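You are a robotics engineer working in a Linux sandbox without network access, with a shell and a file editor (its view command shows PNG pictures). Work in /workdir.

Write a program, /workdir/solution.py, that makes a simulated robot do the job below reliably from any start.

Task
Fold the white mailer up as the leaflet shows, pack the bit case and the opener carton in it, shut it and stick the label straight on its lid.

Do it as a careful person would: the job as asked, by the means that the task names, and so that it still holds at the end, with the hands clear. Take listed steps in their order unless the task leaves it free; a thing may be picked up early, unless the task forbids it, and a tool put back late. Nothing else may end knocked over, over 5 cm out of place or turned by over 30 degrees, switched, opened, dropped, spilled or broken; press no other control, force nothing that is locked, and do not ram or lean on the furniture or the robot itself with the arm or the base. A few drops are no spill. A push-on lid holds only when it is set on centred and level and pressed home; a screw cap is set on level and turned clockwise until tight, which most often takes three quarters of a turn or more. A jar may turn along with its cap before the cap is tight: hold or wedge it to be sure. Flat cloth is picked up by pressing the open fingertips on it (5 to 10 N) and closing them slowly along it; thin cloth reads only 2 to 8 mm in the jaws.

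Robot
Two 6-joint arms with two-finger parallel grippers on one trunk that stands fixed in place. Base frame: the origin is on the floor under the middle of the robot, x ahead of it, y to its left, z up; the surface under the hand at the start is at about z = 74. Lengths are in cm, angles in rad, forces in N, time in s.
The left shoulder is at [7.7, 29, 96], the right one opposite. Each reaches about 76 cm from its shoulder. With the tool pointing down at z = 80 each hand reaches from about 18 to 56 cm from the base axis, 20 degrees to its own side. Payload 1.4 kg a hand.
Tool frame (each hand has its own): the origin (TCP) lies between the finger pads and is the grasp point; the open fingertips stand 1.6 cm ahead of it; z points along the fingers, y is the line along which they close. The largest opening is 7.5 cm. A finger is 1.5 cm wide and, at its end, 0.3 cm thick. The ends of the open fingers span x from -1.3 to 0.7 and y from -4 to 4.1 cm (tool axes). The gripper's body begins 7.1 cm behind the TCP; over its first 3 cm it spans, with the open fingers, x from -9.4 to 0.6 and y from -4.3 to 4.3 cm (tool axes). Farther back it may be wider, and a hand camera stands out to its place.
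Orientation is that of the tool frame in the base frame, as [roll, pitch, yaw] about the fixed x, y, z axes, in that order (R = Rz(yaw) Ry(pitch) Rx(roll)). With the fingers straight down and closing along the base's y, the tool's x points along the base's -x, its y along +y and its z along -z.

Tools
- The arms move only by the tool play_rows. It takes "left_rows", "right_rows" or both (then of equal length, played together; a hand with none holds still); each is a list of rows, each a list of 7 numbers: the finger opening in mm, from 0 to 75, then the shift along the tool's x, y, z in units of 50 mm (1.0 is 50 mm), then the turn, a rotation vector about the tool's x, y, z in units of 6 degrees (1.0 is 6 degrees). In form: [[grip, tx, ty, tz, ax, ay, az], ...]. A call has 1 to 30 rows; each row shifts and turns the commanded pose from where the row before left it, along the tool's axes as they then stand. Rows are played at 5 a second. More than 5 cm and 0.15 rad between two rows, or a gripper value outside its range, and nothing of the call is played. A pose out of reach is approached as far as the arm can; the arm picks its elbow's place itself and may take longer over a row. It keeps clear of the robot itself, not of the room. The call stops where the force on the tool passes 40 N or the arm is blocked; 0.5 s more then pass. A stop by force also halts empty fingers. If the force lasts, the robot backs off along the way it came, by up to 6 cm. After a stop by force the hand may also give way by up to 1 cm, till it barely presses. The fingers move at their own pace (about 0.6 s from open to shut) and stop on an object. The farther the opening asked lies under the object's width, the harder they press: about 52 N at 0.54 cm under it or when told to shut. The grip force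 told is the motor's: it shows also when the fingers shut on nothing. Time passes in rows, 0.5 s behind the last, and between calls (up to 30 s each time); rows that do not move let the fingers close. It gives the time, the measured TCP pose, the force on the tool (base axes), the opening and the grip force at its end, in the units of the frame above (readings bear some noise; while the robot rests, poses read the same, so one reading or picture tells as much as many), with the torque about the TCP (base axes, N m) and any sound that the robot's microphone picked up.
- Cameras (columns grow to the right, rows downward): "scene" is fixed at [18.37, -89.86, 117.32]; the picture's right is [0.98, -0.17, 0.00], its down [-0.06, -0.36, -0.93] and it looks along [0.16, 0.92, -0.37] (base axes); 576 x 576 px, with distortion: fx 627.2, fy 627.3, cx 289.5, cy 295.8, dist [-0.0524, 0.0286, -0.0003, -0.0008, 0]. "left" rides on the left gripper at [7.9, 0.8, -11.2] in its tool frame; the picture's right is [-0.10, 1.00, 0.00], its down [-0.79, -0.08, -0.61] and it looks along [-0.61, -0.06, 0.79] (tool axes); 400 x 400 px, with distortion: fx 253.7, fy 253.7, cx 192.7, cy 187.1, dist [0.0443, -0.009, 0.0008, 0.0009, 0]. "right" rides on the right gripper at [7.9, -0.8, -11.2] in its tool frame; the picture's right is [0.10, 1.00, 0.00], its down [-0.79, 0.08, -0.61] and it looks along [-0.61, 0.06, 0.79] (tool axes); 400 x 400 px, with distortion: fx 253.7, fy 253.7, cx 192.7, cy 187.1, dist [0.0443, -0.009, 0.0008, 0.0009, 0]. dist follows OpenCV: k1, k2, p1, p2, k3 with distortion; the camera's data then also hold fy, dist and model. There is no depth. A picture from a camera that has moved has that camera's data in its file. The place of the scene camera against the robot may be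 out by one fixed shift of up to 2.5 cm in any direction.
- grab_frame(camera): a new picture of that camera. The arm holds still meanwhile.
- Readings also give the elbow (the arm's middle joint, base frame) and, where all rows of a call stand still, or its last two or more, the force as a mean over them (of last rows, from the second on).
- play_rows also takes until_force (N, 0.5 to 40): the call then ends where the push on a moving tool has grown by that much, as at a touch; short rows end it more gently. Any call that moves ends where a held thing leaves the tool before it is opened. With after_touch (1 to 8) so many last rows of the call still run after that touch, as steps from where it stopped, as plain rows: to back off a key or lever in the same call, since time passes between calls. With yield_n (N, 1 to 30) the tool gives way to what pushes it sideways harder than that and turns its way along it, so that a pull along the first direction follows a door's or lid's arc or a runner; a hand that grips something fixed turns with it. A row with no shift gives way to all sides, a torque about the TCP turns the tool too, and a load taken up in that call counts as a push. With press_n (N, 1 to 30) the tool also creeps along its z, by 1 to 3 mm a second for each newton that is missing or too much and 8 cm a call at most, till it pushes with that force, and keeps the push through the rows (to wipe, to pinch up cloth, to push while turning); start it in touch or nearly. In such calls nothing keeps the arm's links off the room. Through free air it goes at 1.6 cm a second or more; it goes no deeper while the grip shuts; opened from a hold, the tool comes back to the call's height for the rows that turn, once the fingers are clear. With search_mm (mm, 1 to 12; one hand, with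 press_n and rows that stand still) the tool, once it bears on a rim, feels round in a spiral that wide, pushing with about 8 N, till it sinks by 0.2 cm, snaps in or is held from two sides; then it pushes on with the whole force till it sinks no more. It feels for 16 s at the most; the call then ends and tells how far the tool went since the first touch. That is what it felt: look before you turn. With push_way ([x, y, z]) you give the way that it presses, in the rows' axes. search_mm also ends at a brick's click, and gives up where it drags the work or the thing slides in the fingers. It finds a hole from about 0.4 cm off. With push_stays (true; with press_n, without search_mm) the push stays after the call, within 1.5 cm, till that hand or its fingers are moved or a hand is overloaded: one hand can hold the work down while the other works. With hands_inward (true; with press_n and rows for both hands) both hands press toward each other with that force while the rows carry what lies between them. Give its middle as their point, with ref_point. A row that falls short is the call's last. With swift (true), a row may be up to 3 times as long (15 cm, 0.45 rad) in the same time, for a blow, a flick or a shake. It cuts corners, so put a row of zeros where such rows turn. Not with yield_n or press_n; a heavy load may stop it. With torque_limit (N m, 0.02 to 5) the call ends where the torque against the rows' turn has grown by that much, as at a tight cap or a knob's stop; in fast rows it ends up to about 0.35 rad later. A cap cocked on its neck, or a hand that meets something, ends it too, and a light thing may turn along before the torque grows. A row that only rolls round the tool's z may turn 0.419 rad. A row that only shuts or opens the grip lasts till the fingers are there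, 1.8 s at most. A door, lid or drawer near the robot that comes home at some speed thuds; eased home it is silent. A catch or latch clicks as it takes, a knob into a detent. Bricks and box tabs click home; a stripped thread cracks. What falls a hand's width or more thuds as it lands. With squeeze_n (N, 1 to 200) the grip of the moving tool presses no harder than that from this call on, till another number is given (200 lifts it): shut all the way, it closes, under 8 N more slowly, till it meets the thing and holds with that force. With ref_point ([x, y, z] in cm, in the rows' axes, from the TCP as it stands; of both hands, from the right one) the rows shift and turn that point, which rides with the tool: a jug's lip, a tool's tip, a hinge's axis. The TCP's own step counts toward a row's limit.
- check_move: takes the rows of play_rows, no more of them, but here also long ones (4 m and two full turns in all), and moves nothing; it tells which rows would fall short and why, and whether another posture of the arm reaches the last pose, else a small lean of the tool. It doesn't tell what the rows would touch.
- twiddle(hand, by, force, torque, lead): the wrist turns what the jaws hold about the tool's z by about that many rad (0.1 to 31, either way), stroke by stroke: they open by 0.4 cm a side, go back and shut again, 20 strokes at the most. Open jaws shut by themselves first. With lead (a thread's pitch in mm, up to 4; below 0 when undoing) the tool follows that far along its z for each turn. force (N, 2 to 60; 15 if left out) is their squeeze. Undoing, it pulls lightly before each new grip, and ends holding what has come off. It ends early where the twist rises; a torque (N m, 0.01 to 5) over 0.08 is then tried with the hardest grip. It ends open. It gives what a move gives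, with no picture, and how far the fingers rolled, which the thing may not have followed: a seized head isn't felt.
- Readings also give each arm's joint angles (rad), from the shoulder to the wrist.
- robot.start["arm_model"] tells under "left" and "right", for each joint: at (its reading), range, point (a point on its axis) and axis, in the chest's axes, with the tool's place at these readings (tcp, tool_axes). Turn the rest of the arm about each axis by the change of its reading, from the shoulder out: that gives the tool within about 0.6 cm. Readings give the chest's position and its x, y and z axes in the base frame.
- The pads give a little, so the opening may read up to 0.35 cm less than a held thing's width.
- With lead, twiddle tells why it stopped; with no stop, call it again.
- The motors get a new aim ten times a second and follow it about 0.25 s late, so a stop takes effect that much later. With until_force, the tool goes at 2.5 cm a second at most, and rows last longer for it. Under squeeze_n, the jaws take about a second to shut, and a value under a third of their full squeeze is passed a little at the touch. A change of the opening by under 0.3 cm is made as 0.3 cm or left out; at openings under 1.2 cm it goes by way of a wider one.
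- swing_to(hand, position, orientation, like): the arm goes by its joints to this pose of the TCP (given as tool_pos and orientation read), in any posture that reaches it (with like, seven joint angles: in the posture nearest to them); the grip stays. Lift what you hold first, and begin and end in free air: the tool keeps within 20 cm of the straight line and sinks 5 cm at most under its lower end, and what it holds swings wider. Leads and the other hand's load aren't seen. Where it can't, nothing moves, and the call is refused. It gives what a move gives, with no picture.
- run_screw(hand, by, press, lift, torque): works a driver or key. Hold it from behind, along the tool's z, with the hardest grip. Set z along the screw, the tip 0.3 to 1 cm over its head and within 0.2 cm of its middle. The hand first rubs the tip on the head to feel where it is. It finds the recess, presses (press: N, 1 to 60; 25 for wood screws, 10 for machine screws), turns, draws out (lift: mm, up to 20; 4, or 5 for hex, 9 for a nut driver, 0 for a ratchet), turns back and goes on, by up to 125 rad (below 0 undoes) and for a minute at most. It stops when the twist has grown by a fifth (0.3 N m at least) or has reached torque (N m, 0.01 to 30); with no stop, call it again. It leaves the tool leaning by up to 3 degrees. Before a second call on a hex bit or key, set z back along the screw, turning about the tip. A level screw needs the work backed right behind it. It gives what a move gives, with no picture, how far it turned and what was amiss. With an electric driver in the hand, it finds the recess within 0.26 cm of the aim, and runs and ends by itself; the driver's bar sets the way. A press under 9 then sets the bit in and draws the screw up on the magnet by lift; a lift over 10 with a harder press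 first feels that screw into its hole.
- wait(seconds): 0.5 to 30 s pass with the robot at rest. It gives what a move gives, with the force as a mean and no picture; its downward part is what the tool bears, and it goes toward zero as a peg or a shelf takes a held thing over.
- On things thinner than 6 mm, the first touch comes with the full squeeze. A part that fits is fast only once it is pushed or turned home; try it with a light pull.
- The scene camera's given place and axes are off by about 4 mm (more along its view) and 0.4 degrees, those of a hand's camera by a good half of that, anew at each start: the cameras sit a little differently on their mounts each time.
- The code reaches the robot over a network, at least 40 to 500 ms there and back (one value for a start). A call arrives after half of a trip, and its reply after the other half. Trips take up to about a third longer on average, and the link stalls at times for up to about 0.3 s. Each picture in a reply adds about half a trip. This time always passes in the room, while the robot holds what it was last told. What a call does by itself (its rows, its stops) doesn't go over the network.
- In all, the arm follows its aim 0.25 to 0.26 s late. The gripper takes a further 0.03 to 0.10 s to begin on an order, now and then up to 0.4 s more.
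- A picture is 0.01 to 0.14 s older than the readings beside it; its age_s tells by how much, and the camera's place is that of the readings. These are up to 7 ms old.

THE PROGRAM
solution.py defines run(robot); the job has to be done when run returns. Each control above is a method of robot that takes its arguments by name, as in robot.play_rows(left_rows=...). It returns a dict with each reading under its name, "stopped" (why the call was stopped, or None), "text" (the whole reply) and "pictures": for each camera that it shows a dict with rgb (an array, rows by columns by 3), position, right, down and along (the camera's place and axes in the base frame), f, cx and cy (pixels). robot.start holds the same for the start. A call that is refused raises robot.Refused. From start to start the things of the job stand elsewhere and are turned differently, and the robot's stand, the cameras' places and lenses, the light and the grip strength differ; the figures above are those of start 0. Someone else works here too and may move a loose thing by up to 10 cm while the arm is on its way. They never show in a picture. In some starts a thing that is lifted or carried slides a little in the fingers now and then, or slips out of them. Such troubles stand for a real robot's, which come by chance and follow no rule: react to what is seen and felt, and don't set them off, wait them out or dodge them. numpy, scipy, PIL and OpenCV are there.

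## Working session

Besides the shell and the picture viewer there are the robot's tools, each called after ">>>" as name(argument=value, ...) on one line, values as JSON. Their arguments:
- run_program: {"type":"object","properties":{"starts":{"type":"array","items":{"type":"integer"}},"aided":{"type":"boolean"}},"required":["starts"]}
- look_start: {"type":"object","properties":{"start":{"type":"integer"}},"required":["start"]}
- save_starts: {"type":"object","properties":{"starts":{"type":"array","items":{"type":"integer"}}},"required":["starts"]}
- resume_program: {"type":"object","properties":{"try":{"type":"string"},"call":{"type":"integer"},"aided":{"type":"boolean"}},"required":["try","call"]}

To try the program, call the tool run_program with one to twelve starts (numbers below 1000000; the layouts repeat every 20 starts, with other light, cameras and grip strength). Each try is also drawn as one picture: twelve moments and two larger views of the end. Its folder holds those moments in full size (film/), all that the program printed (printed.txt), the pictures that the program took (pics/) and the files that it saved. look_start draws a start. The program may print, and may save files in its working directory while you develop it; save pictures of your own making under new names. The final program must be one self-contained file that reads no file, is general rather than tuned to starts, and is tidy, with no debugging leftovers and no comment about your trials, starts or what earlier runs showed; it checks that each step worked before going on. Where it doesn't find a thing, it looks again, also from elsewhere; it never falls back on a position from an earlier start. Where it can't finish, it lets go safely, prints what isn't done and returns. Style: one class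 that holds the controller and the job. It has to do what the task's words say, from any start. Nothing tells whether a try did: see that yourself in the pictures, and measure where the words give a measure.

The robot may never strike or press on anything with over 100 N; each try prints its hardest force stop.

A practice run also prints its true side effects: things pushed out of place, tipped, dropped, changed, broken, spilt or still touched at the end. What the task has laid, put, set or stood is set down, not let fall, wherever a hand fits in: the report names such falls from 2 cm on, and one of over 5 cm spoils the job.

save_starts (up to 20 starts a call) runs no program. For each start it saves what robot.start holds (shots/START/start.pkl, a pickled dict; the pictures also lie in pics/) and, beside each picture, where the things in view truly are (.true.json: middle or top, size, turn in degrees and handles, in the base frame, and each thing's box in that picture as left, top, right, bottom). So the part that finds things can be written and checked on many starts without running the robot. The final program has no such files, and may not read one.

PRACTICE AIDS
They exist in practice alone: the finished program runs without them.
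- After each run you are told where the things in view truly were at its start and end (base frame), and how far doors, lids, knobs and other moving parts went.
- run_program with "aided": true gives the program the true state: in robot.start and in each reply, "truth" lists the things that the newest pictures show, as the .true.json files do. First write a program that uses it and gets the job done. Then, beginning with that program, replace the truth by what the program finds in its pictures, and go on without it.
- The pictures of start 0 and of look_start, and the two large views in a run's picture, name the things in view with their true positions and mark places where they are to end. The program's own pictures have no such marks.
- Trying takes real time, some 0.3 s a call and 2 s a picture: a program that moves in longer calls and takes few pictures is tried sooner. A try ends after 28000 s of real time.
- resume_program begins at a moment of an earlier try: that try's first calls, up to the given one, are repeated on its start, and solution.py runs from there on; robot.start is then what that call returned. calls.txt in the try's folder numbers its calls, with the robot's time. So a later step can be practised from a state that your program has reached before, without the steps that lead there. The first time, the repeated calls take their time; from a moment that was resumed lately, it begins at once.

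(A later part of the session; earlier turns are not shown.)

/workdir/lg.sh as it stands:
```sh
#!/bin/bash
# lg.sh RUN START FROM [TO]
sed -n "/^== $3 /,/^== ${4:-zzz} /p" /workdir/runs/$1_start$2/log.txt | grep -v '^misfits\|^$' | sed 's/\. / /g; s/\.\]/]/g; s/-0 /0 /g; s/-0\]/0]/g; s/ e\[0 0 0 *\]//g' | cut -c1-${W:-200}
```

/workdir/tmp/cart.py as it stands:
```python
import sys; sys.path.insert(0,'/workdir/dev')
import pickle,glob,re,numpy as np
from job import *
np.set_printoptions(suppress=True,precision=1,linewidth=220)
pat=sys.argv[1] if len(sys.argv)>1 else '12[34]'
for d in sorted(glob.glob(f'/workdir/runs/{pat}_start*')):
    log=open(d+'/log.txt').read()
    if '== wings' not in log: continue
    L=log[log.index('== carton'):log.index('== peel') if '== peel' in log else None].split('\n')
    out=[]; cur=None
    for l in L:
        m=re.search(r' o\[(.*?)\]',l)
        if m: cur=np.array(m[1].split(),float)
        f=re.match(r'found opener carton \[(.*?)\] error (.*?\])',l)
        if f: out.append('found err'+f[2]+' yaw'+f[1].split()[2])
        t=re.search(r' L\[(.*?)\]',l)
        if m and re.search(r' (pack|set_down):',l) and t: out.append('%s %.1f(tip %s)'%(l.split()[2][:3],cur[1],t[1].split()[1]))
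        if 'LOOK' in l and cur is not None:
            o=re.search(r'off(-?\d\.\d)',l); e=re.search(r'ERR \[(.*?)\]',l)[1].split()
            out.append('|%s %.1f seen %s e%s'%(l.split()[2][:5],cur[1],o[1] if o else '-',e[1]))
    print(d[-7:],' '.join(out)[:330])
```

```bash
cd /workdir/tmp && sed -i "s/if '== wings' not in log: continue/if '== wings' not in log or '== carton' not in log: continue/" cart.py && python3 cart.py '12[3-6]' 2>&1 | sed 's/found err[^|]*//' | cut -c1-230 | tail -70
```

```text
start21 |stand 0.1 seen -0.2 e0.1 |fold_ 0.2 seen - e-0. |swing 2.6 seen 1.8 e0.2 |revie 2.0 seen 1.8 e0.3 |swing 1.9 seen 1.5 e0.2 |stand 1.9 seen 1.5 e0.3 |stand 1.3 seen 1.0 e0.1 set 0.4(tip -1.1) set 0.3(tip -1.1) |centr 0.3 s
start22 |stand 0.0 seen -0.3 e0. |fold_ -0.0 seen - e0.1 |swing -0.6 seen 0.3 e0.1 |shut: 0.2 seen - e0.1
start23 |stand 0.2 seen -0.1 e0. |fold_ 0.3 seen - e-0.1 |swing 0.4 seen 0.2 e0.3 |shut: 0.5 seen - e0.1
start24 |stand 1.2 seen 0.9 e0.3 set 0.8(tip -0.4) set 0.7(tip -0.5) |centr 0.7 seen 0.4 e0.4 |fold_ 0.7 seen - e0.2 |swing 0.8 seen 0.5 e0.5 |shut: 0.8 seen - e0.6
start25 |stand 0.3 seen -0.1 e-0.1 |fold_ 0.3 seen - e-0.1 |swing 0.2 seen -0.1 e0.1 |shut: 0.2 seen - e0.2
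start28 |stand 0.3 seen -0.3 e0. |fold_ 0.4 seen - e-0. |swing 0.3 seen -0.0 e0.1 |shut: 0.3 seen - e-0.1
start29 |stand 0.2 seen -0.2 e-0.1 |fold_ 0.5 seen - e-0. |swing 0.5 seen 0.7 e-0.1 |shut: 0.5 seen - e0.
start30 |stand 0.1 seen -0.4 e-0.3 |fold_ -0.0 seen - e0. |swing -0.1 seen -0.2 e-0.1 |shut: -0.1 seen - e-0.2
start32 |stand 0.6 seen 0.4 e-0.1 |fold_ 0.7 seen - e0.1 |swing 0.7 seen 0.9 e-0.1 |shut: 0.7 seen - e0.
start33 |stand 0.6 seen 0.1 e0. |fold_ 0.9 seen - e-0.1 |swing 1.5 seen 1.0 e0.3 |revie 1.0 seen 0.9 e0.3 |swing 0.9 seen 0.2 e0. |stand 0.9 seen 0.8 e0. |stand 0.5 seen 0.1 e0. |swing 0.5 seen 0.5 e0.1 |shut: 0.3 seen - e-0.
start34 |stand 0.7 seen 0.5 e0.3 |fold_ 1.0 seen - e0. |swing 1.1 seen 1.0 e0.3 |revie 1.1 seen 1.1 e0.4 |swing 1.0 seen 0.7 e0.3 |stand 1.0 seen 0.7 e0.1 |swing 1.0 seen 0.6 e0.4 |shut: 2.1 seen - e0.3 |revie 2.1 seen - e0.3 |shu
start35 |stand 0.1 seen -0.2 e-0.1 |fold_ 0.0 seen - e-0.1 |swing 0.0 seen -0.0 e0.3 |shut: 0.0 seen - e0.1
start37 |stand -0.3 seen -0.7 e-0.1 |fold_ -0.4 seen -0.4 e-0.2 |swing -0.4 seen -0.3 e0. |shut: -0.4 seen - e0.1
start39 |stand 0.3 seen -0.3 e0. |fold_ 0.5 seen - e-0.1 |swing 0.6 seen 0.2 e0.2 |shut: 0.5 seen - e0.4
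start40 |stand 0.9 seen 0.3 e-0. |fold_ 1.0 seen - e0. |swing 1.9 seen 0.8 e-0. |shut: 1.3 seen - e0.3
start46 |stand 1.3 seen 1.0 e-0. set 0.5(tip -0.7) set 0.5(tip -0.8) |centr 0.5 seen 0.3 e-0. |fold_ 0.7 seen - e0.1 |swing 0.7 seen 0.6 e0.2 |shut: 0.7 seen - e0.4
start47 |stand 0.2 seen -0.2 e0.1 |fold_ 0.2 seen - e-0. |swing 0.2 seen -0.0 e0.3 |shut: 0.2 seen - e0.2
start51 |stand 0.3 seen -0.0 e0.1 |fold_ 0.7 seen - e0.1 |swing 0.7 seen 0.6 e0.2 |shut: 0.8 seen - e0.5
start32 |stand -0.4 seen -0.2 e0. |fold_ -0.3 seen - e0.1 |swing -0.9 seen - e-0.2 |shut: -0.9 seen - e-0.1
start34 |stand -0.2 seen 0.0 e0.1 |fold_ -0.0 seen - e0. |swing -0.1 seen 0.3 e0.3 |shut: -0.1 seen - e0.3
start41 |stand -0.4 seen -0.3 e0. |fold_ -0.0 seen - e-0.1 |swing 0.4 seen 0.3 e0.1 |shut: -0.2 seen - e-0.2
start43 |stand -0.3 seen -0.1 e-0.1 |fold_ -0.5 seen - e-0. |swing -1.8 seen -0.2 e0.2 |shut: -0.6 seen - e0.1
start44 |stand -0.2 seen -0.0 e0.1 |fold_ -0.0 seen - e-0. |swing -0.0 seen 0.2 e0.1 |shut: -0.0 seen - e0.2
start60 |stand -0.4 seen -0.1 e-0. |fold_ -0.4 seen - e0.2 |swing 0.4 seen 0.1 e0.1 |shut: -0.3 seen - e-0.1
start63 |stand -0.2 seen 0.1 e0. |fold_ -0.2 seen - e-0.9 |swing 0.2 seen 0.2 e0.1 |shut: -0.2 seen - e0.3
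start72 |stand -0.7 seen -0.5 e0. |fold_ -0.5 seen - e-0.1 |swing -0.6 seen -0.2 e0.3 |shut: -0.6 seen - e0.4
start73 |stand -0.3 seen -0.0 e-0.1 |fold_ -0.3 seen - e0.1 |swing -0.0 seen 0.3 e0.1 |shut: -0.0 seen - e-0.3
start77 |stand -0.5 seen -0.4 e-0. |fold_ -0.2 seen 0.3 e-0.2 |swing 1.9 seen 2.4 e0. |revie 1.9 seen 2.4 e-0.1 |swing 1.9 seen 2.1 e-0.1 |stand 1.9 seen 2.2 e0. set 0.7(tip -1.8) |centr 0.7 seen 0.8 e-0. |swing 0.7 seen 1.2 e0. |
```

```bash
cd /workdir && W=260 ./lg.sh 123 21 wings | sed -n 14,30p; echo; W=260 ./lg.sh 126 43 wings | sed -n 14,30p;  echo; W=260 ./lg.sh 124 40 wings | sed -n 14,30p; ls runs | grep -E '^12[3-5]' | tr '\n' ' '
```

```text
459 LOOK fold_wings:1688 [40.7 9.7 10.6] lid-21 w0.05 176/213 ERR [-0.4 0 -0.9] lid+5 Ltop+4 Linner-4 Router-4
460 [652] swing_lid:1665 L[8 12.1 10.9] e[-0.2 0 0 ] F[-4 -1 1] o5.52 R[8.3 -12.1 10.8] e[0.2 -0.1 -0.1] F[-7 2 1] o5.52 | box[ 0.4 0   0.9]
461 [654] swing_lid:1666 L[8 6.6 10.8] e[-0.3 0 0 ] F[4 3 -2] o5.52 R[8.3 -6.7 10.9] e[0 0 0.1] F[-6 -2 1] o5.52 | lid -31 Lwing 118 Rwing 112
462 [656] swing_lid:1668 L[7.8 6.1 10.9] e[-0.1 0.1 -0.2] F[4 3 -2] o3.53 R[8 -6.1 10.8] e[0.1 -0.2 -0.3] F[8 -2 -1] o3.53 | lid -25 Lwing 133 Rwing 124
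463 [656] swing_lid:1668 L[8.1 5.4 10.8] e[-0.2 0.1 0 ] F[-4 2 2] o2.85 R[8.5 -5.6 10.6] e[0.2 -0.3 -0.3] F[-6 -2 1] o2.85 | lid -24 Lwing 152 Rwing 131 o[-0.1  0.5  3.1  0.9] box[ 0.4 0   2.3]
464 [658] swing_lid:1668 L[8.6 5.1 10.6] e[-0.1 0.2 0 ] F[-4 3 1] o2.17 R[8.8 -5 10.3] e[0.1 -0.2 -0.3] F[8 -1 0] o2.29 | Lwing 162 Rwing 148
465 [660] swing_lid:1670 L[6.5 4.9 11.1] e[-0.1 0.1 -0.1] F[4 2 -3] o2.11 R[6.8 -5 10.8] e[0.2 -0.2 -0.4] F[7 -1 -3] o2.01 | lid -1 tuck 57 Linner 102 Rwing 152 o[-0.4  2.6  3.1 -0.1] box[ 0.4 0   1.3]
466 [662] swing_lid:1670 L[4.1 4.6 10.5] e[-0.2 0 -0.2] F[3 0 0] o1.64 R[4.6 -4.8 10.5] e[0.2 -0.1 -0.2] F[6 -1 -2] o1.46 | lid 22 tuck 55 Lwing 164 Rwing 159 o[-0.9  2.6  3.1  0.9]
467 [663] swing_lid:1670 L[2.4 4.5 9.4] e[-0.3 -0.1 0.1] F[1 3 2] o1.36 R[2.7 -4.7 9.3] e[0.1 -0.1 0 ] F[2 -2 4] o1.46 | back 87 lid 44 tuck 54 Lwing 167
468 [668] swing_lid:1671 
469 [670] swing_lid:1672 L[3.3 9.9 10.2] e[-0.1 -0.1 -0.1] F[-3 -2 0] o3.97 R[3.5 -10.1 10 ] e[0.2 -0.1 -0.2] F[-2 2 0] o3.94 | lid 19 Lwing 98 Rwing 93 box[ 0.4 0   2.3]
470 [671] swing_lid:1674 L[3.3 11 15 ] e[-0.1 0 -0.3] F[1 0 -2] o3.97 R[3.4 -11 14.9] e[0.1 0 -0.3] F[0 2 -3] o3.94 
471 [674] swing_lid:1676 L[-1 21 15] F[3 1 -1] o7.47 R[-0.9 -21 15 ] e[0.1 0 0 ] F[-2 0 -1] o7.44 
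474 LOOK swing_lid:1677 [40.4 10.7 13.1] lid21 tuck55 Rwing98 w0.13 276/371 off1.8 ERR [-0.2 0.2 0 ] Ltop+5 Linner-4 Rwing+4 Router-4
!!!! FAIL fold the wings the opener carton has slid under a wing ['fold_wings:1691']
476 [676] back_out:1011 L[-0.1 19.9 15.1] F[2 1 -1] o7.47 | b[-0.7 -1.1  1.2  2.7] o[-0.5  2   3.1  0.7] box[ 0.1 -0.3  0 ]
477 [677] back_out:1011 R[-1.7 -22 15 ] F[-2 0 -2] o7.44 

364 LOOK fold_wings:1723 [38.9 9 10.4] lid-26 Rwing67 w0.05 176/231 ERR [0.1 0 0 ] 
365 [602] swing_lid:1700 L[7.8 12.1 10.8] e[-0.2 0 -0.1] F[-4 -2 1] o5.52 R[8.2 -12.1 11 ] e[0.2 0 0.1] F[-4 1 1] o5.52 | box[-0.1  0.1  0 ]
366 [604] swing_lid:1701 L[7.8 6.7 10.8] e[-0.3 0 0.1] F[2 3 -1] o5.52 R[8.1 -6.6 11 ] e[0 0.1 0.2] F[0 -1 2] o5.52 | lid -32 Lwing 117 Rwing 117
367 [605] swing_lid:1703 L[7.7 6.3 10.9] e[0 0.3 -0.1] F[5 5 -1] o3.52 R[7.8 -6 10.7] e[0.1 0 -0.3] F[7 -2 -2] o3.52 | lid -29 Lwing 125 Rwing 135 box[-0.1  0.1 -0.9]
368 [607] swing_lid:1703 L[8 5.5 10.8] e[-0.1 0.2 0 ] F[-3 2 1] o2.83 R[8.2 -5.4 10.6] e[0 -0.1 -0.2] F[0 -2 1] o2.76 | lid -27 Lwing 141 Rwing 151
369 [608] swing_lid:1703 L[8.2 4.9 10.5] e[-0.2 0.1 -0.1] F[2 3 0] o2.21 R[8.6 -4.9 10.5] e[0.1 -0.1 -0.1] F[-6 -2 2] o2.19 | Lwing 155 Rwing 162 o[ 0.3 -0.9  3.1  0.2]
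370 [610] swing_lid:1705 L[6.2 4.8 11.1] e[-0.2 0 -0.1] F[3 1 -2] o2.14 R[6.3 -4.8 11 ] e[0 0 -0.2] F[-1 -2 -2] o1.91 | lid -3 Rwing 166
371 [612] swing_lid:1705 L[3.9 4.7 10.7] e[-0.1 0.1 -0.1] F[-1 1 1] o1.45 R[4.1 -4.6 10.5] e[0 0.1 -0.3] F[3 -1 0] o1.63 | lid 22 Lwing 160 o[0  -1.2  3.1  1.7] box[-0.1  0.1  0 ]
372 [614] swing_lid:1705 L[2.1 4.5 9.6] e[-0.2 -0.1 0.2] F[0 0 4] o1.45 R[2.2 -4.5 9.4] e[-0.1 0.1 0 ] F[2 -1 3] o1.45 | back 87 lid 43 Lwing 163
373 [619] swing_lid:1706 
374 [621] swing_lid:1707 L[2.9 10.1 10.2] e[-0.2 0 -0.1] F[0 -2 -2] o3.96 R[3.1 -10 10.1] e[0 0 -0.3] F[-2 1 0] o3.96 | lid 19 Lwing 95 Rwing 98 o[ 0.3 -1.8  3.1  1 ] box[-0.1  0.1 -2.3]
375 [622] swing_lid:1709 L[2.9 10.9 15.1] e[-0.1 -0.1 -0.2] F[0 -2 -2] o3.96 R[3 -11 15.1] e[0 0 -0.2] F[1 3 -3] o3.96 
376 [625] swing_lid:1711 L[-1.1 21 15 ] e[-0.1 0 0 ] F[0 0 -2] o7.5 R[-0.8 -20.9 15.1] e[0.2 0.1 0.1] F[2 0 0] o7.45 
379 LOOK swing_lid:1712 [39 8.2 7.8] Rwing98 w0.11 313/414 off-0.2 ERR [0 0.2 0.3] 
== shut call 379
380 [630] lower_lid:1732 L[5.6 1.2 14.7] e[-0.1 0 -0.1] F[1 -1 -1] o0.0 R[1.6 -5.1 19.5] e[-0.1 0.1 0.1] F[-5 -2 -2] o0.0 | o[ 0.2 -0.6  3.1  1.6] box[0  -0.2 -0.3]
381 [634] lower_lid:1735 R[-1.6 -1 15.4] e[0.2 0.2 0.1] F[4 1 1] o0.0 | lid 35 tuck 61

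400 LOOK fold_wings:1717 [39 9.4 8.5] w0.04 164/198 ERR [0.1 0 -0.9] tuck+14 Louter-5 Router-4
401 [616] swing_lid:1694 L[7.7 12.1 11 ] e[-0.1 0 0.1] F[-3 -3 1] o5.51 R[8 -12 10.9] e[0.2 0 0 ] F[-6 0 2] o5.51 | box[-0.1 0   0.9]
402 [619] swing_lid:1695 L[7.9 6.6 11 ] e[-0.1 -0.1 0.1] F[-4 0 1] o5.51 R[7.9 -6.7 10.9] e[-0.1 -0.1 0.1] F[0 -2 3] o5.51 | lid -32 Lwing 118 Rwing 112
403 [620] swing_lid:1697 L[7.5 6.1 11 ] e[-0.1 0.1 -0.1] F[5 3 -1] o3.52 R[7.7 -6.1 10.8] e[0.1 -0.1 -0.3] F[6 -2 0] o3.52 | lid -26 Lwing 134 Rwing 124
404 [621] swing_lid:1697 L[7.7 5.4 10.9] e[-0.2 0.1 0.1] F[-4 1 2] o2.83 R[8.1 -5.6 10.7] e[0.1 -0.3 -0.2] F[-5 -3 0] o2.85 | lid -24 Lwing 151 Rwing 132 o[-0.1  1.4  3.1  0.9] box[-0.1 0   1.9]
405 [622] swing_lid:1697 L[8.3 4.9 10.7] e[0 0.1 0 ] F[3 3 0] o2.2 R[8.5 -5.1 10.4] e[0.2 -0.2 -0.2] F[5 0 -1] o2.3 | Lwing 162 Rwing 150 box[-0.1 0   0.9]
406 [624] swing_lid:1699 L[6.2 4.9 11.3] e[0 0.1 0 ] F[5 2 -2] o2.03 R[6.4 -4.9 11 ] e[0.2 -0.1 -0.2] F[2 -1 -3] o2.03 | lid 0 tuck 58 Lwing 164 Rwing 154
407 [625] swing_lid:1699 L[3.9 4.6 10.7] e[-0.1 0 0 ] F[3 2 -3] o1.61 R[4.3 -4.7 10.6] e[0.4 -0.1 -0.2] F[5 0 -2] o1.59 | lid 22 tuck 52 Rwing 158 o[-0.6  1.5  3.1  0.9]
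408 [627] swing_lid:1699 L[2.1 4.5 9.7] e[-0.1 -0.1 0.3] F[2 2 4] o1.43 R[2.3 -4.6 9.5] e[0.1 0 0.1] F[0 -1 3] o1.4 | back 87 lid 43 Lwing 168 Rwing 161
409 [631] swing_lid:1700 
410 [633] swing_lid:1701 L[3 10.1 10.4] e[0 0.1 0.1] F[-2 -2 1] o4.02 R[3.1 -10 10.2] e[0.1 0 -0.1] F[-2 2 -1] o4.0 | lid 18 Lwing 98 Rwing 93 o[-0.4  1.9  3.1  0.4]
411 [634] swing_lid:1703 L[3 11 15.1] e[0 0 -0.2] F[0 -2 -3] o4.02 R[3 -10.9 15.1] e[0 0.1 -0.2] F[1 0 -2] o4.0 
412 [638] swing_lid:1705 L[-0.9 20.9 15.1] e[0.1 -0.1 0.1] F[1 0 -1] o7.5 R[-0.9 -20.9 15.1] e[0.1 0.1 0.1] F[3 0 -1] o7.5 
415 LOOK swing_lid:1706 [38.5 10.2 9.6] tuck55 Lwing92 w0.11 241/344 off0.8 ERR [0.1 0 -0.4] Lwing-7 Louter-5 Rwing+4 Router-4
== shut call 415
416 [642] lower_lid:1726 L[5.9 1.2 14.9] e[-0.1 0 0.1] F[2 0 0] o0.0 R[2.1 -5.3 19.4] e[0 -0.1 -0.1] F[5 1 0] o0.0 | o[-0.1  0.9  3.1  0.2]
417 [646] lower_lid:1729 R[-1.7 -0.9 15.5] e[0.1 0.3 0.2] F[4 1 2] o0.0 | lid 34 tuck 63
123_start20 123_start21 123_start22 123_start23 123_start24 123_start25 123_start26 123_start27 123_start28 123_start29 124_start30 124_start32 124_start33 124_start34 124_start35 124_start37 124_start39 124_start40 124_start43 124_start46 124_start47 124_start51 125_start43 
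```

```bash
cd /workdir && cat src/2_vision.py
```

```text
# ---------------------------------------------------------------- pictures
# A shot is a picture's dict with the camera's place ('eye', 'axes') and maps of 'hue', 'green' and 'light',
# all three measured from the table's wood.

VIEW_CENTRE = vec(40, 0, 0)
ORANGE = -0.27


def project(shot, points):
    local = (points - shot['eye']) @ shot['axes']
    depth = np.maximum(local[..., 2], 1e-3)
    x, y = np.clip(local[..., 0] / depth, -2, 2), np.clip(local[..., 1] / depth, -2, 2)
    k1, k2, p1, p2, k3 = shot['dist']
    r2 = x * x + y * y
    radial = 1 + r2 * (k1 + r2 * (k2 + r2 * k3))
    return np.stack([shot['f'] * (x * radial + 2 * p1 * x * y + p2 * (r2 + 2 * x * x)) + shot['cx'],
                     shot['fy'] * (y * radial + 2 * p2 * x * y + p1 * (r2 + 2 * y * y)) + shot['cy']], -1)


def top_view(shot, image, xs, ys, height):
    """The image laid on a level plane; rows follow xs and columns ys. Unseen places are 0."""
    points = np.stack([*np.meshgrid(xs, ys, indexing='ij'), np.full((len(xs), len(ys)), TABLE + height)], -1)
    pixels = project(shot, points).astype(np.float32)
    return cv2.remap(image.astype(np.float32), pixels[..., 0], pixels[..., 1], cv2.INTER_LINEAR)


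def sample(image, pixels):
    return map_coordinates(image, [pixels[..., 1], pixels[..., 0]], order=1, cval=np.nan)


def shades(rgb):
    """Blueness, greenness and brightness, all logarithmic. Card is bluer than the table's wood."""
    smooth = cv2.GaussianBlur(rgb.astype(np.float32), (0, 0), 0.7) + 2
    return np.log(smooth[..., 2] / smooth[..., 0]), np.log(smooth[..., 1] / smooth[..., 0]), np.log(smooth.mean(2))


def wood_hue(shot, hue):
    """The hue of the table top, or None if too little of the table is in view."""
    xs, ys = np.arange(25, 60, 0.5), np.arange(-45, 45, 0.5)
    lit = top_view(shot, shot['light'], xs, ys, 0) > np.log(45)
    hues = top_view(shot, hue, xs, ys, 0)[lit]
    if len(hues) < 1000:
        return None
    return float(np.median(hues[hues < np.percentile(hues, 10) + 0.2]))


def card_votes(shot):
    """+1 where the picture shows card, -1 where it shows wood."""
    wood = (np.abs(shot['hue']) < 0.2) & (shot['light'] > -0.9)
    return ((shot['hue'] > 0.28) & (shot['light'] > -0.15)).astype(np.float32) - wood


def match_blank(shots, guess, span, turn):
    """The frame near the guess in which the flat blank best covers the card seen, and the cm² that agree."""
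    cell, half = 0.4, 32
    offsets = np.arange(-half - span, half + span, cell)
    votes = sum(top_view(shot, card_votes(shot), guess[0] + offsets, guess[1] + offsets, CARD) for shot in shots)
    best = (-np.inf, None)
    for yaw in guess[2] + np.arange(-turn, turn + 1, 2.0):
        blank = np.zeros((round(2 * half / cell),) * 2, np.uint8)
        for *_, outline in PANELS.values():
            corners = (outline @ rot_z(yaw)[:2, :2].T + half) / cell
            cv2.fillPoly(blank, [np.round(corners[:, ::-1] * 8).astype(np.int32)], 1, shift=3)
        template = 2 * blank.astype(np.float32) - cv2.dilate(blank, np.ones((11, 11), np.uint8))
        scores = cv2.matchTemplate(np.clip(votes, -1, 1), template, cv2.TM_CCORR) * cell ** 2
        row, column = np.unravel_index(scores.argmax(), scores.shape)
        if scores[row, column] > best[0]:
            best = scores[row, column], vec(guess[0] + row * cell - span, guess[1] + column * cell - span, yaw)
    return best[1], best[0]


def seen_from(shot, point, axes):
    """The shot as it would be if the plane through the point, with these axes, were the table at VIEW_CENTRE."""
    return dict(shot, eye=(shot['eye'] - point) @ axes + VIEW_CENTRE + TABLE * EZ, axes=axes.T @ shot['axes'])


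def disc(size):
    return cv2.getStructuringElement(cv2.MORPH_ELLIPSE, (size, size))


def patches(shot, mask, height, trim, bridge):
    """Frame, length and width of each patch that the mask makes on a level plane.

    Spurs under `trim` mm are cut off, and pieces less than `bridge` mm apart count as one.
    """
    xs, ys = np.arange(16, 72, 0.1), np.arange(-62, 62, 0.1)
    image = (top_view(shot, mask, xs, ys, height) > 0.5).astype(np.uint8)
    image = cv2.morphologyEx(image, cv2.MORPH_CLOSE, disc(9))
    cv2.fillPoly(image, cv2.findContours(image, cv2.RETR_EXTERNAL, cv2.CHAIN_APPROX_SIMPLE)[0], 1)
    image = cv2.morphologyEx(image, cv2.MORPH_OPEN, disc(trim))
    groups = cv2.connectedComponents(cv2.dilate(image, np.ones((bridge, bridge), np.uint8)))[1] * image
    found = []
    for group in np.flatnonzero(np.bincount(groups.ravel())[1:] > 500) + 1:
        (column, row), (wide, high), angle = cv2.minAreaRect(cv2.findNonZero((groups == group).astype(np.uint8)))
        frame = vec(xs[0] + row / 10, ys[0] + column / 10, wrap(90 * (wide > high) - angle, 180))
        found.append((frame, vec(max(wide, high), min(wide, high)) / 10 + 0.1))
    return found


def block(shot, frame, outline, level, thickness):
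    """Frame, length and width of the block that shows this outline on its middle plane.

    The outline is made by the top edges that face away from the camera and the bottom edges that face it.
    """
    eye = to_frame(frame, shot['eye'])
    edges = np.outer((1, -1), outline / 2) - eye[:2]
    edges *= (eye[2] - level - thickness * (edges * [[1], [-1]] > 0)) / (eye[2] - level - thickness / 2)
    return vec(*to_base(frame, (*eye[:2] + edges.mean(0), 0))[:2], frame[2]), edges[0] - edges[1]


def past_glare(shot, frame, seen, length, height):
    """Frame, length and width of a block with the end put back that glare has washed out, if any."""
    missing = length - seen[0]
    beyond = list(itertools.product(seen[0] / 2 + missing * vec(0.2, 0.5, 0.8), (-1, 0, 1), [height]))
    ends = to_base(frame, [beyond, np.multiply(beyond, (-1, 1, 1))])
    light = np.median(sample(shot['light'], project(shot, ends)), axis=1)
    if 0.7 < missing < 6 and light.min() > -0.9 and light.max() > max(0.2, light.min() + 0.2):
        middle = to_base(frame, np.sign(light[0] - light[1]) * missing / 2 * EX)
        return vec(*middle[:2], frame[2]), vec(length - 0.15 * missing, seen[1])
    return frame, seen


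def spot(shot, name, level=0):
    """The frame in which the shot shows the thing, by how much its size is off, and its length; None if unseen."""
    size = SIZES[name]
    if name == 'label':
        paper = (shot['hue'] > 0.2) & (shot['light'] > 0)
        feeder = (shot['hue'] > 0.35) & (np.abs(shot['light'] + 0.75) < 0.6)
        found = [patch for patch in patches(shot, paper, level, 31 if level else 9, 1) if not level
                 or top_view(shot, feeder, *(patch[0][:2, None] + np.arange(-7, 8)), level).mean() > 0.15]
    else:
        mask = (shot['green'] > 0.3 if name == 'bit case' else shot['green'] < ORANGE) & (shot['light'] > -1.8)
        found = [past_glare(shot, *block(shot, *patch, level, size[2]), size[0], level + size[2])
                 for patch in patches(shot, mask, level + size[2] / 2, 3, 45)]
    return min(((frame, np.abs(seen - size[:2]).max(), seen[0]) for frame, seen in found),
               key=lambda choice: choice[1], default=None)


def carton_offset(shots, box):
    """How far left of its place the opener carton lies in the box; 0 unless the shots show both its ends."""
    size, ys = SIZES['opener carton'], np.arange(-8.5, 8.5, 0.1)
    top = np.broadcast_arrays(np.arange(-4, 4, 0.1)[:, None], ys, LEVELS['opener carton'] + size[2])
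    points = to_base(box, np.stack(top, -1))
    seen = ys[np.any([(sample(shot['green'], project(shot, points)) < ORANGE).sum(0) > 8 for shot in shots], 0)]
    return (seen[0] + seen[-1]) / 2 - PACKING_PLACE[1] if len(seen) and seen[-1] - seen[0] > size[0] - 1.2 else 0


# ---------------------------------------------------------------- fitting the mailer's edges to pictures
# A state gives the box frame ('x', 'y', 'yaw') and the angle of each panel that is folded.

def borders(outline):
    """Start, direction, length and outward normal of each side of a clockwise outline."""
    sides = np.roll(outline, -1, 0) - outline
    lengths = np.linalg.norm(sides, axis=1)
    directions = sides / lengths[:, None]
    return outline, directions, lengths, directions[:, ::-1] * (-1, 1)


def inside(outline, points):
    starts, _, _, normals = borders(outline)
    return (points @ normals.T <= (starts * normals).sum(1)).all(1)


def rim_samples():
    """Points along the panels' borders in the flat blank: place, outward normal, panel, cut edge or crease."""
    rows = []
    for index, (*_, outline) in enumerate(PANELS.values()):
        for start, direction, length, normal in zip(*borders(outline)):
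            count = int(length / 0.55) if length > 1 else 0
            rows += [(*(start + direction * length * (i + 0.5) / count), *normal, index) for i in range(count)]
    rows = np.array([row for row in rows if row[0] > -11.5 or abs(row[1]) > 1.4])
    beyond = rows[:, :2] + 0.1 * rows[:, 2:4]
    cut = ~np.any([inside(outline, beyond) for *_, outline in PANELS.values()], axis=0)
    return (np.c_[rows[:, :2], np.full(len(rows), CARD / 2)], np.c_[rows[:, 2:4], np.zeros(len(rows))],
            rows[:, 4].astype(int), cut)


RIM_POINTS, RIM_NORMALS, RIM_PANEL, RIM_CUT = rim_samples()


def frame_of(state):
    return vec(state['x'], state['y'], state['yaw'])


def placed_panels(state):
    """Turns and shifts from the flat blank to the base frame, in the order of PANELS."""
    turn, poses = rot_z(state['yaw']), panel_poses(state).values()
    return np.array([turn @ pose[0] for pose in poses]), to_base(frame_of(state), [pose[1] for pose in poses])


def first_card(placed, eye, points):
    """How far along the line from the eye to each point the first panel is met (1 at the point)."""
    nearest = np.full(len(points), np.inf)
    for (*_, outline), turn, shift in zip(PANELS.values(), *placed):
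        start, rays = (eye - shift) @ turn, (points - eye) @ turn
        part = (CARD / 2 - start[2]) / np.where(np.abs(rays[:, 2]) < 1e-9, 1e-9, rays[:, 2])
        met = (part > 0) & inside(outline, start[:2] + part[:, None] * rays[:, :2])
        nearest = np.where(met, np.minimum(nearest, part), nearest)
    return nearest


def visible_rim(state, shot):
    """The rim samples where the shot should show card ending: points, outward normals and panels."""
    placed = turns, shifts = placed_panels(state)
    turn = turns[RIM_PANEL]
    middles = np.einsum('nij,nj->ni', turn, RIM_POINTS) + shifts[RIM_PANEL]
    normals = np.einsum('nij,nj->ni', turn, RIM_NORMALS)
    sights = shot['eye'] - middles
    distances = np.linalg.norm(sights, axis=1)
    sights /= distances[:, None]
    facing = (turn[:, :, 2] * sights).sum(1)
    points = middles + turn[:, :, 2] * np.sign(facing)[:, None] * CARD / 2
    across = normals - sights * (normals * sights).sum(1)[:, None]
    across /= np.linalg.norm(across, axis=1)[:, None]
    unhidden = first_card(placed, shot['eye'], points - 0.1 * across) > 1 - 0.15 / distances
    outermost = np.isinf(first_card(placed, shot['eye'], points + 0.4 * across))
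    edge_shows = RIM_CUT & ((normals * sights).sum(1) * CARD * shot['f'] / distances > 0.8)
    keep = unhidden & (outermost | edge_shows) & (np.abs(facing) > 0.12)
    return points[keep], normals[keep], np.cross(turn[:, :, 2], normals)[keep], RIM_PANEL[keep]


def image_normals(shot, points, normals, tangents):
    """Pixels of the points, and the unit vectors that lead straight out over the edge in the picture."""
    pixels = project(shot, points)
    along = project(shot, points + 0.05 * tangents) - pixels
    out = along[:, ::-1] * (1, -1) / np.maximum(np.linalg.norm(along, axis=1), 1e-9)[:, None]
    return pixels, out * np.sign(((project(shot, points + 0.05 * normals) - pixels) * out).sum(1))[:, None]


def find_edges(shot, pixels, out, reach):
    """How far out from each pixel card ends, within reach; NaN where no such edge is seen."""
    offsets = np.arange(-reach - 2, reach + 2.1, 0.25)
    along = out[:, ::-1] * (1, -1)
    lines = pixels[:, None, None] + offsets[:, None, None] * out[:, None, None] \
        + vec(-1, 0, 1)[:, None] * along[:, None, None]
    hue, light = sample(shot['hue'], lines).mean(2), sample(shot['light'], lines).mean(2)
    drop = hue[:, 4:-12] - hue[:, 12:-4] + 0.5 * np.abs(light[:, 4:-12] - light[:, 12:-4])
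    card = (hue[:, :-16] > 0.15) & (light[:, :-16] > -0.7)
    ends = (hue[:, :-16] - np.minimum(hue[:, 12:-4], hue[:, 16:]) > 0.1) & (light[:, 16:] > -1.2)
    peaks = (drop >= np.roll(drop, 1, 1)) & (drop > np.roll(drop, -1, 1)) & (drop > 0.1)
    peaks[:, [0, -1]] = False
    merit = np.where(card & ends & peaks, np.minimum(drop, 0.3) * (1 - 0.5 * np.abs(offsets[8:-8]) / reach), 0)
    return np.where(merit.max(1) > 0, offsets[8:-8][merit.argmax(1)], np.nan)


def levers(state, names, points, panels):
    """How each point moves per unit of each named value of the state."""
    turns, shifts = placed_panels(state)
    order = list(PANELS)
    moves = []
    for name in names:
        if name in ('x', 'y'):
            moves.append(np.tile(EX if name == 'x' else EY, (len(points), 1)))
        elif name == 'yaw':
            moves.append(np.radians(np.cross(EZ, points - to_base(frame_of(state), ORIGIN))))
        else:
            index, (_, point, direction, _) = order.index(name), PANELS[name]
            carried = np.isin(panels, [order.index(panel) for panel in borne_by(name)])
            crease = turns[index] @ point + shifts[index]
            moves.append(np.radians(np.cross(turns[index] @ direction, points - crease)) * carried[:, None])
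    return np.reshape(moves, (len(names), len(points), 3))


def borne_by(name):
    return [name] + [panel for child in PANELS if PANELS[child][0] == name for panel in borne_by(child)]


def fit_edges(shots, state, prior, spreads, camera_spread, reaches):
    """Adjust the values named in spreads, and the shots' cameras, till the mailer's rim lies on the edges seen.

    Returns the state, its covariance (the named values, then shift and turn of each camera)
    and, for each sample that found an edge, how many pixels it is left off by.
    """
    state, names = dict(state), list(spreads)
    sigma = np.r_[[spreads[name] for name in names], np.tile(np.repeat(camera_spread, 3), len(shots))]
    moved = np.r_[[state[name] - prior[name] for name in names], np.zeros(6 * len(shots))]
    for reach in reaches:
        slopes, misses = [], []
        for number, shot in enumerate(shots):
            points, normals, tangents, panels = visible_rim(state, shot)
            pixels, out = image_normals(shot, points, normals, tangents)
            miss = find_edges(shot, pixels, out, reach)
            found = np.isfinite(miss)
            points, pixels, out = points[found], pixels[found], out[found]
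            gradient = np.stack([((project(shot, points + 0.01 * axis) - pixels) * out).sum(1) / 0.01
                                 for axis in np.eye(3)], 1)
            block, first = np.zeros((len(points), len(sigma))), len(names) + 6 * number
            block[:, :len(names)] = (levers(state, names, points, panels[found]) * gradient).sum(2).T
            block[:, first:first + 6] = np.c_[-gradient, np.cross(gradient, points - shot['eye'])]
            slopes.append(block)
            misses.append(miss[found])
        slopes, misses, step = np.vstack(slopes), np.concatenate(misses), np.zeros(len(sigma))
        for _ in range(5):
            weights = 1 / (1 + ((misses - slopes @ step) / max(0.6, reach / 4)) ** 2)
            normal = slopes.T @ (slopes * weights[:, None]) + np.diag(sigma ** -2)
            step = np.linalg.solve(normal, slopes.T @ (weights * misses) - moved / sigma ** 2)
        moved += step
        for name, change in zip(names, step):
            state[name] += change
        for shot, change in zip(shots, step[len(names):].reshape(-1, 6)):
            shot['eye'], shot['axes'] = shot['eye'] + change[:3], rotation(change[3:]) @ shot['axes']
    return state, np.linalg.inv(normal), misses - slopes @ step


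def flat_state(frame):
    return dict(dict.fromkeys(PANELS, 0.0), x=frame[0], y=frame[1], yaw=frame[2])


def mailer_corners(state):
    turns, shifts = placed_panels(state)
    return [outline @ turn[:, :2].T + shift for (*_, outline), turn, shift in zip(PANELS.values(), turns, shifts)]


def table_votes(shot):
    """A small picture that is +1 where card hides the table and -1 where wood is seen."""
    rows, columns = np.indices(shot['hue'].shape)
    rays = np.stack([columns - shot['cx'], rows - shot['cy'], np.full(rows.shape, shot['f'])], -1) @ shot['axes'].T
    ground = shot['eye'] + rays * (TABLE - shot['eye'][2]) / np.minimum(rays[..., 2:], -1e-3)
    card = (np.abs(ground[..., :2] - (39, 0)) < (18, 50)).all(2) & (shot['hue'] > 0.15) & (shot['light'] > -0.7)
    wood = (np.abs(shot['hue'] + 0.06) < 0.16) & (shot['light'] > -1)
    return cv2.resize(card.astype(np.float32) - wood, None, fx=0.25, fy=0.25, interpolation=cv2.INTER_AREA)


def match_outline(shots, prior, spreads, doubts):
    """The state in which the mailer covers most card and least wood, and how much of what it covers is wood."""
    corners = np.vstack(mailer_corners(prior))
    views = [(shot, table_votes(shot)) for shot in shots if ((corners - shot['eye']) @ shot['axes'][:, 2]).min() > 5]
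    cuts = np.cumsum([len(outline) for *_, outline in PANELS.values()])[:-1]

    def covered(state):
        points, found = np.vstack(mailer_corners(state)), []
        for shot, votes in views:
            mask = np.zeros(votes.shape, np.uint8)
            for outline in np.split((4 * project(shot, points) - 6).astype(np.int32), cuts):
                cv2.fillConvexPoly(mask, outline, 1, shift=4)
            found.append(votes[mask > 0])
        return np.concatenate(found)

    def merit(state):
        return covered(state).sum() - 8 * sum(np.log1p(((state[name] - prior[name]) / spread) ** 2)
                                              for name, spread in spreads.items())

    def best_of(state, choices):
        others = [dict(state, **dict(zip(choices, values))) for values in itertools.product(*choices.values())]
        return max([state] + others, key=merit)

    def settled(state):
        for scale in (2, 1, 1, 0.5, 0.5, 0.25, 0.25):
            if scale >= 1:
                state = best_of(state, doubts)
            for name, spread in spreads.items():
                state = best_of(state, {name: state[name] + scale * spread * vec(-2, -1, 1, 2)})
        return state

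    shifts = np.arange(-9, 10, 3)
    far = best_of(prior, {'x': prior['x'] + shifts, 'y': prior['y'] + shifts, 'yaw': prior['yaw'] + vec(-15, 0, 15)})
    best = settled(prior) if far is prior else max(settled(prior), settled(far), key=merit)
    return best, (covered(best) < 0).mean()


def fit_mailer(shots, prior, doubts):
    """The state that the shots show, or None if they are unclear. Doubts lists far angles that folds may have."""
    def loose(name):
        side = LEFT if name == 'front' else name.split()[0]
        locked = prior['lid'] > 82 or (prior.get(f'{side} inner', 0) > 90 and 'wing' not in name)
        return name in doubts or (prior[name] and not locked)

    spreads = {'x': 1, 'y': 1, 'yaw': 2.5, **{name: 6 for name in PANELS if loose(name)}}
    rough, wood = match_outline(shots, prior, spreads, doubts)
    prior = {name: rough[name] if name in ('x', 'y', 'yaw') or abs(rough[name] - value) > 15 else value
             for name, value in prior.items()}
    state, _, misses = fit_edges(shots, rough, prior, spreads, (0.15, 0.005), (8, 5, 3, 2))
    return state if wood < 0.2 and (np.abs(misses) < 0.7).sum() > max(40, 0.55 * len(misses)) else None


def locate_camera(shot, guess):
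    """The camera's place and axes in the flat blank's frame, and their covariance; None if the fit is poor."""
    frame, _ = match_blank([shot], guess, 12, 12)
    shot = dict(shot, eye=to_frame(frame, shot['eye']) + TABLE * EZ, axes=rot_z(-frame[2]) @ shot['axes'])
    state = flat_state(ORIGIN)
    _, covariance, misses = fit_edges([shot], state, state, {}, (3, 0.15), (12, 8, 5, 3, 2, 2))
    if (np.abs(misses) < 0.7).sum() < max(40, 0.7 * len(misses)):
        return None
    return shot['eye'] - TABLE * EZ, shot['axes'], covariance


# ---------------------------------------------------------------- calibration

SCENE_SPREAD = np.r_[[1.5] * 3, [0.01] * 3]
POSE_SCATTER = np.diag(np.r_[[0.07] * 3, [0.003] * 3] ** 2)


def camera_pose(mount, errors):
    """Place and axes of a camera, from its mount as read with a picture and the errors of what carries it."""
    if mount['camera'] == 'scene':
        return mount['eye'] + errors[:3], rotation(errors[3:]) @ mount['axes']
    tcp, axes = true_pose(mount['camera'], mount['joints'], mount['torques'], errors)
    return tcp + axes @ (mount['eye'] + errors[6:9]), axes @ rotation(errors[9:12]) @ mount['axes']


def calibrate(sightings, errors, frames):
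    """The errors of the arms and cameras, and the blank's frames, that best explain the sightings.

    A sighting is (mount, index of the frame, result of locate_camera). Also returns each one's misfit.
    """
    spreads = {LEFT: ERROR_SPREAD, RIGHT: ERROR_SPREAD, 'scene': SCENE_SPREAD}
    sigma = np.concatenate(list(spreads.values()))
    cuts = np.cumsum([len(spread) for spread in spreads.values()])
    whiteners = [np.linalg.inv(np.linalg.cholesky(seen[2] + POSE_SCATTER)) for *_, seen in sightings]

    def unpack(x):
        return dict(zip(spreads, np.split(x[:cuts[-1]] * sigma, cuts))), x[cuts[-1]:].reshape(-1, 3)

    def misfits(x):
        errors, frames = unpack(x)
        rows = []
        for (mount, index, seen), whitener in zip(sightings, whiteners):
            eye, axes = camera_pose(mount, errors[mount['camera']])
            turn = rotation_vector(rot_z(-frames[index][2]) @ axes @ seen[1].T)
            rows.append(whitener @ np.r_[to_frame(frames[index], eye) - seen[0], turn])
        return np.array(rows)

    x = np.r_[np.concatenate([errors[camera] for camera in spreads]) / sigma, np.ravel(frames)]
    pull = np.diag(np.r_[np.ones(cuts[-1]), np.full(3 * len(frames), 1e-3)])
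    centre = np.r_[np.zeros(cuts[-1]), np.ravel(frames)]
    for _ in range(3):
        start, base = x, misfits(x)
        slopes = np.stack([(misfits(x + 1e-3 * unit) - base) / 1e-3 for unit in np.eye(len(x))], -1)
        weights = np.ones(len(base))
        for _ in range(10):
            weighted = (slopes * weights[:, None, None]).reshape(-1, len(x)).T
            x = start - np.linalg.solve(weighted @ slopes.reshape(-1, len(x)) + pull,
                                        weighted @ base.ravel() + pull @ (start - centre))
            misfit = np.linalg.norm(base + slopes @ (x - start), axis=1)
            weights = 1 / (1 + (misfit / 5) ** 2) ** 2
    return *unpack(x), misfit
```

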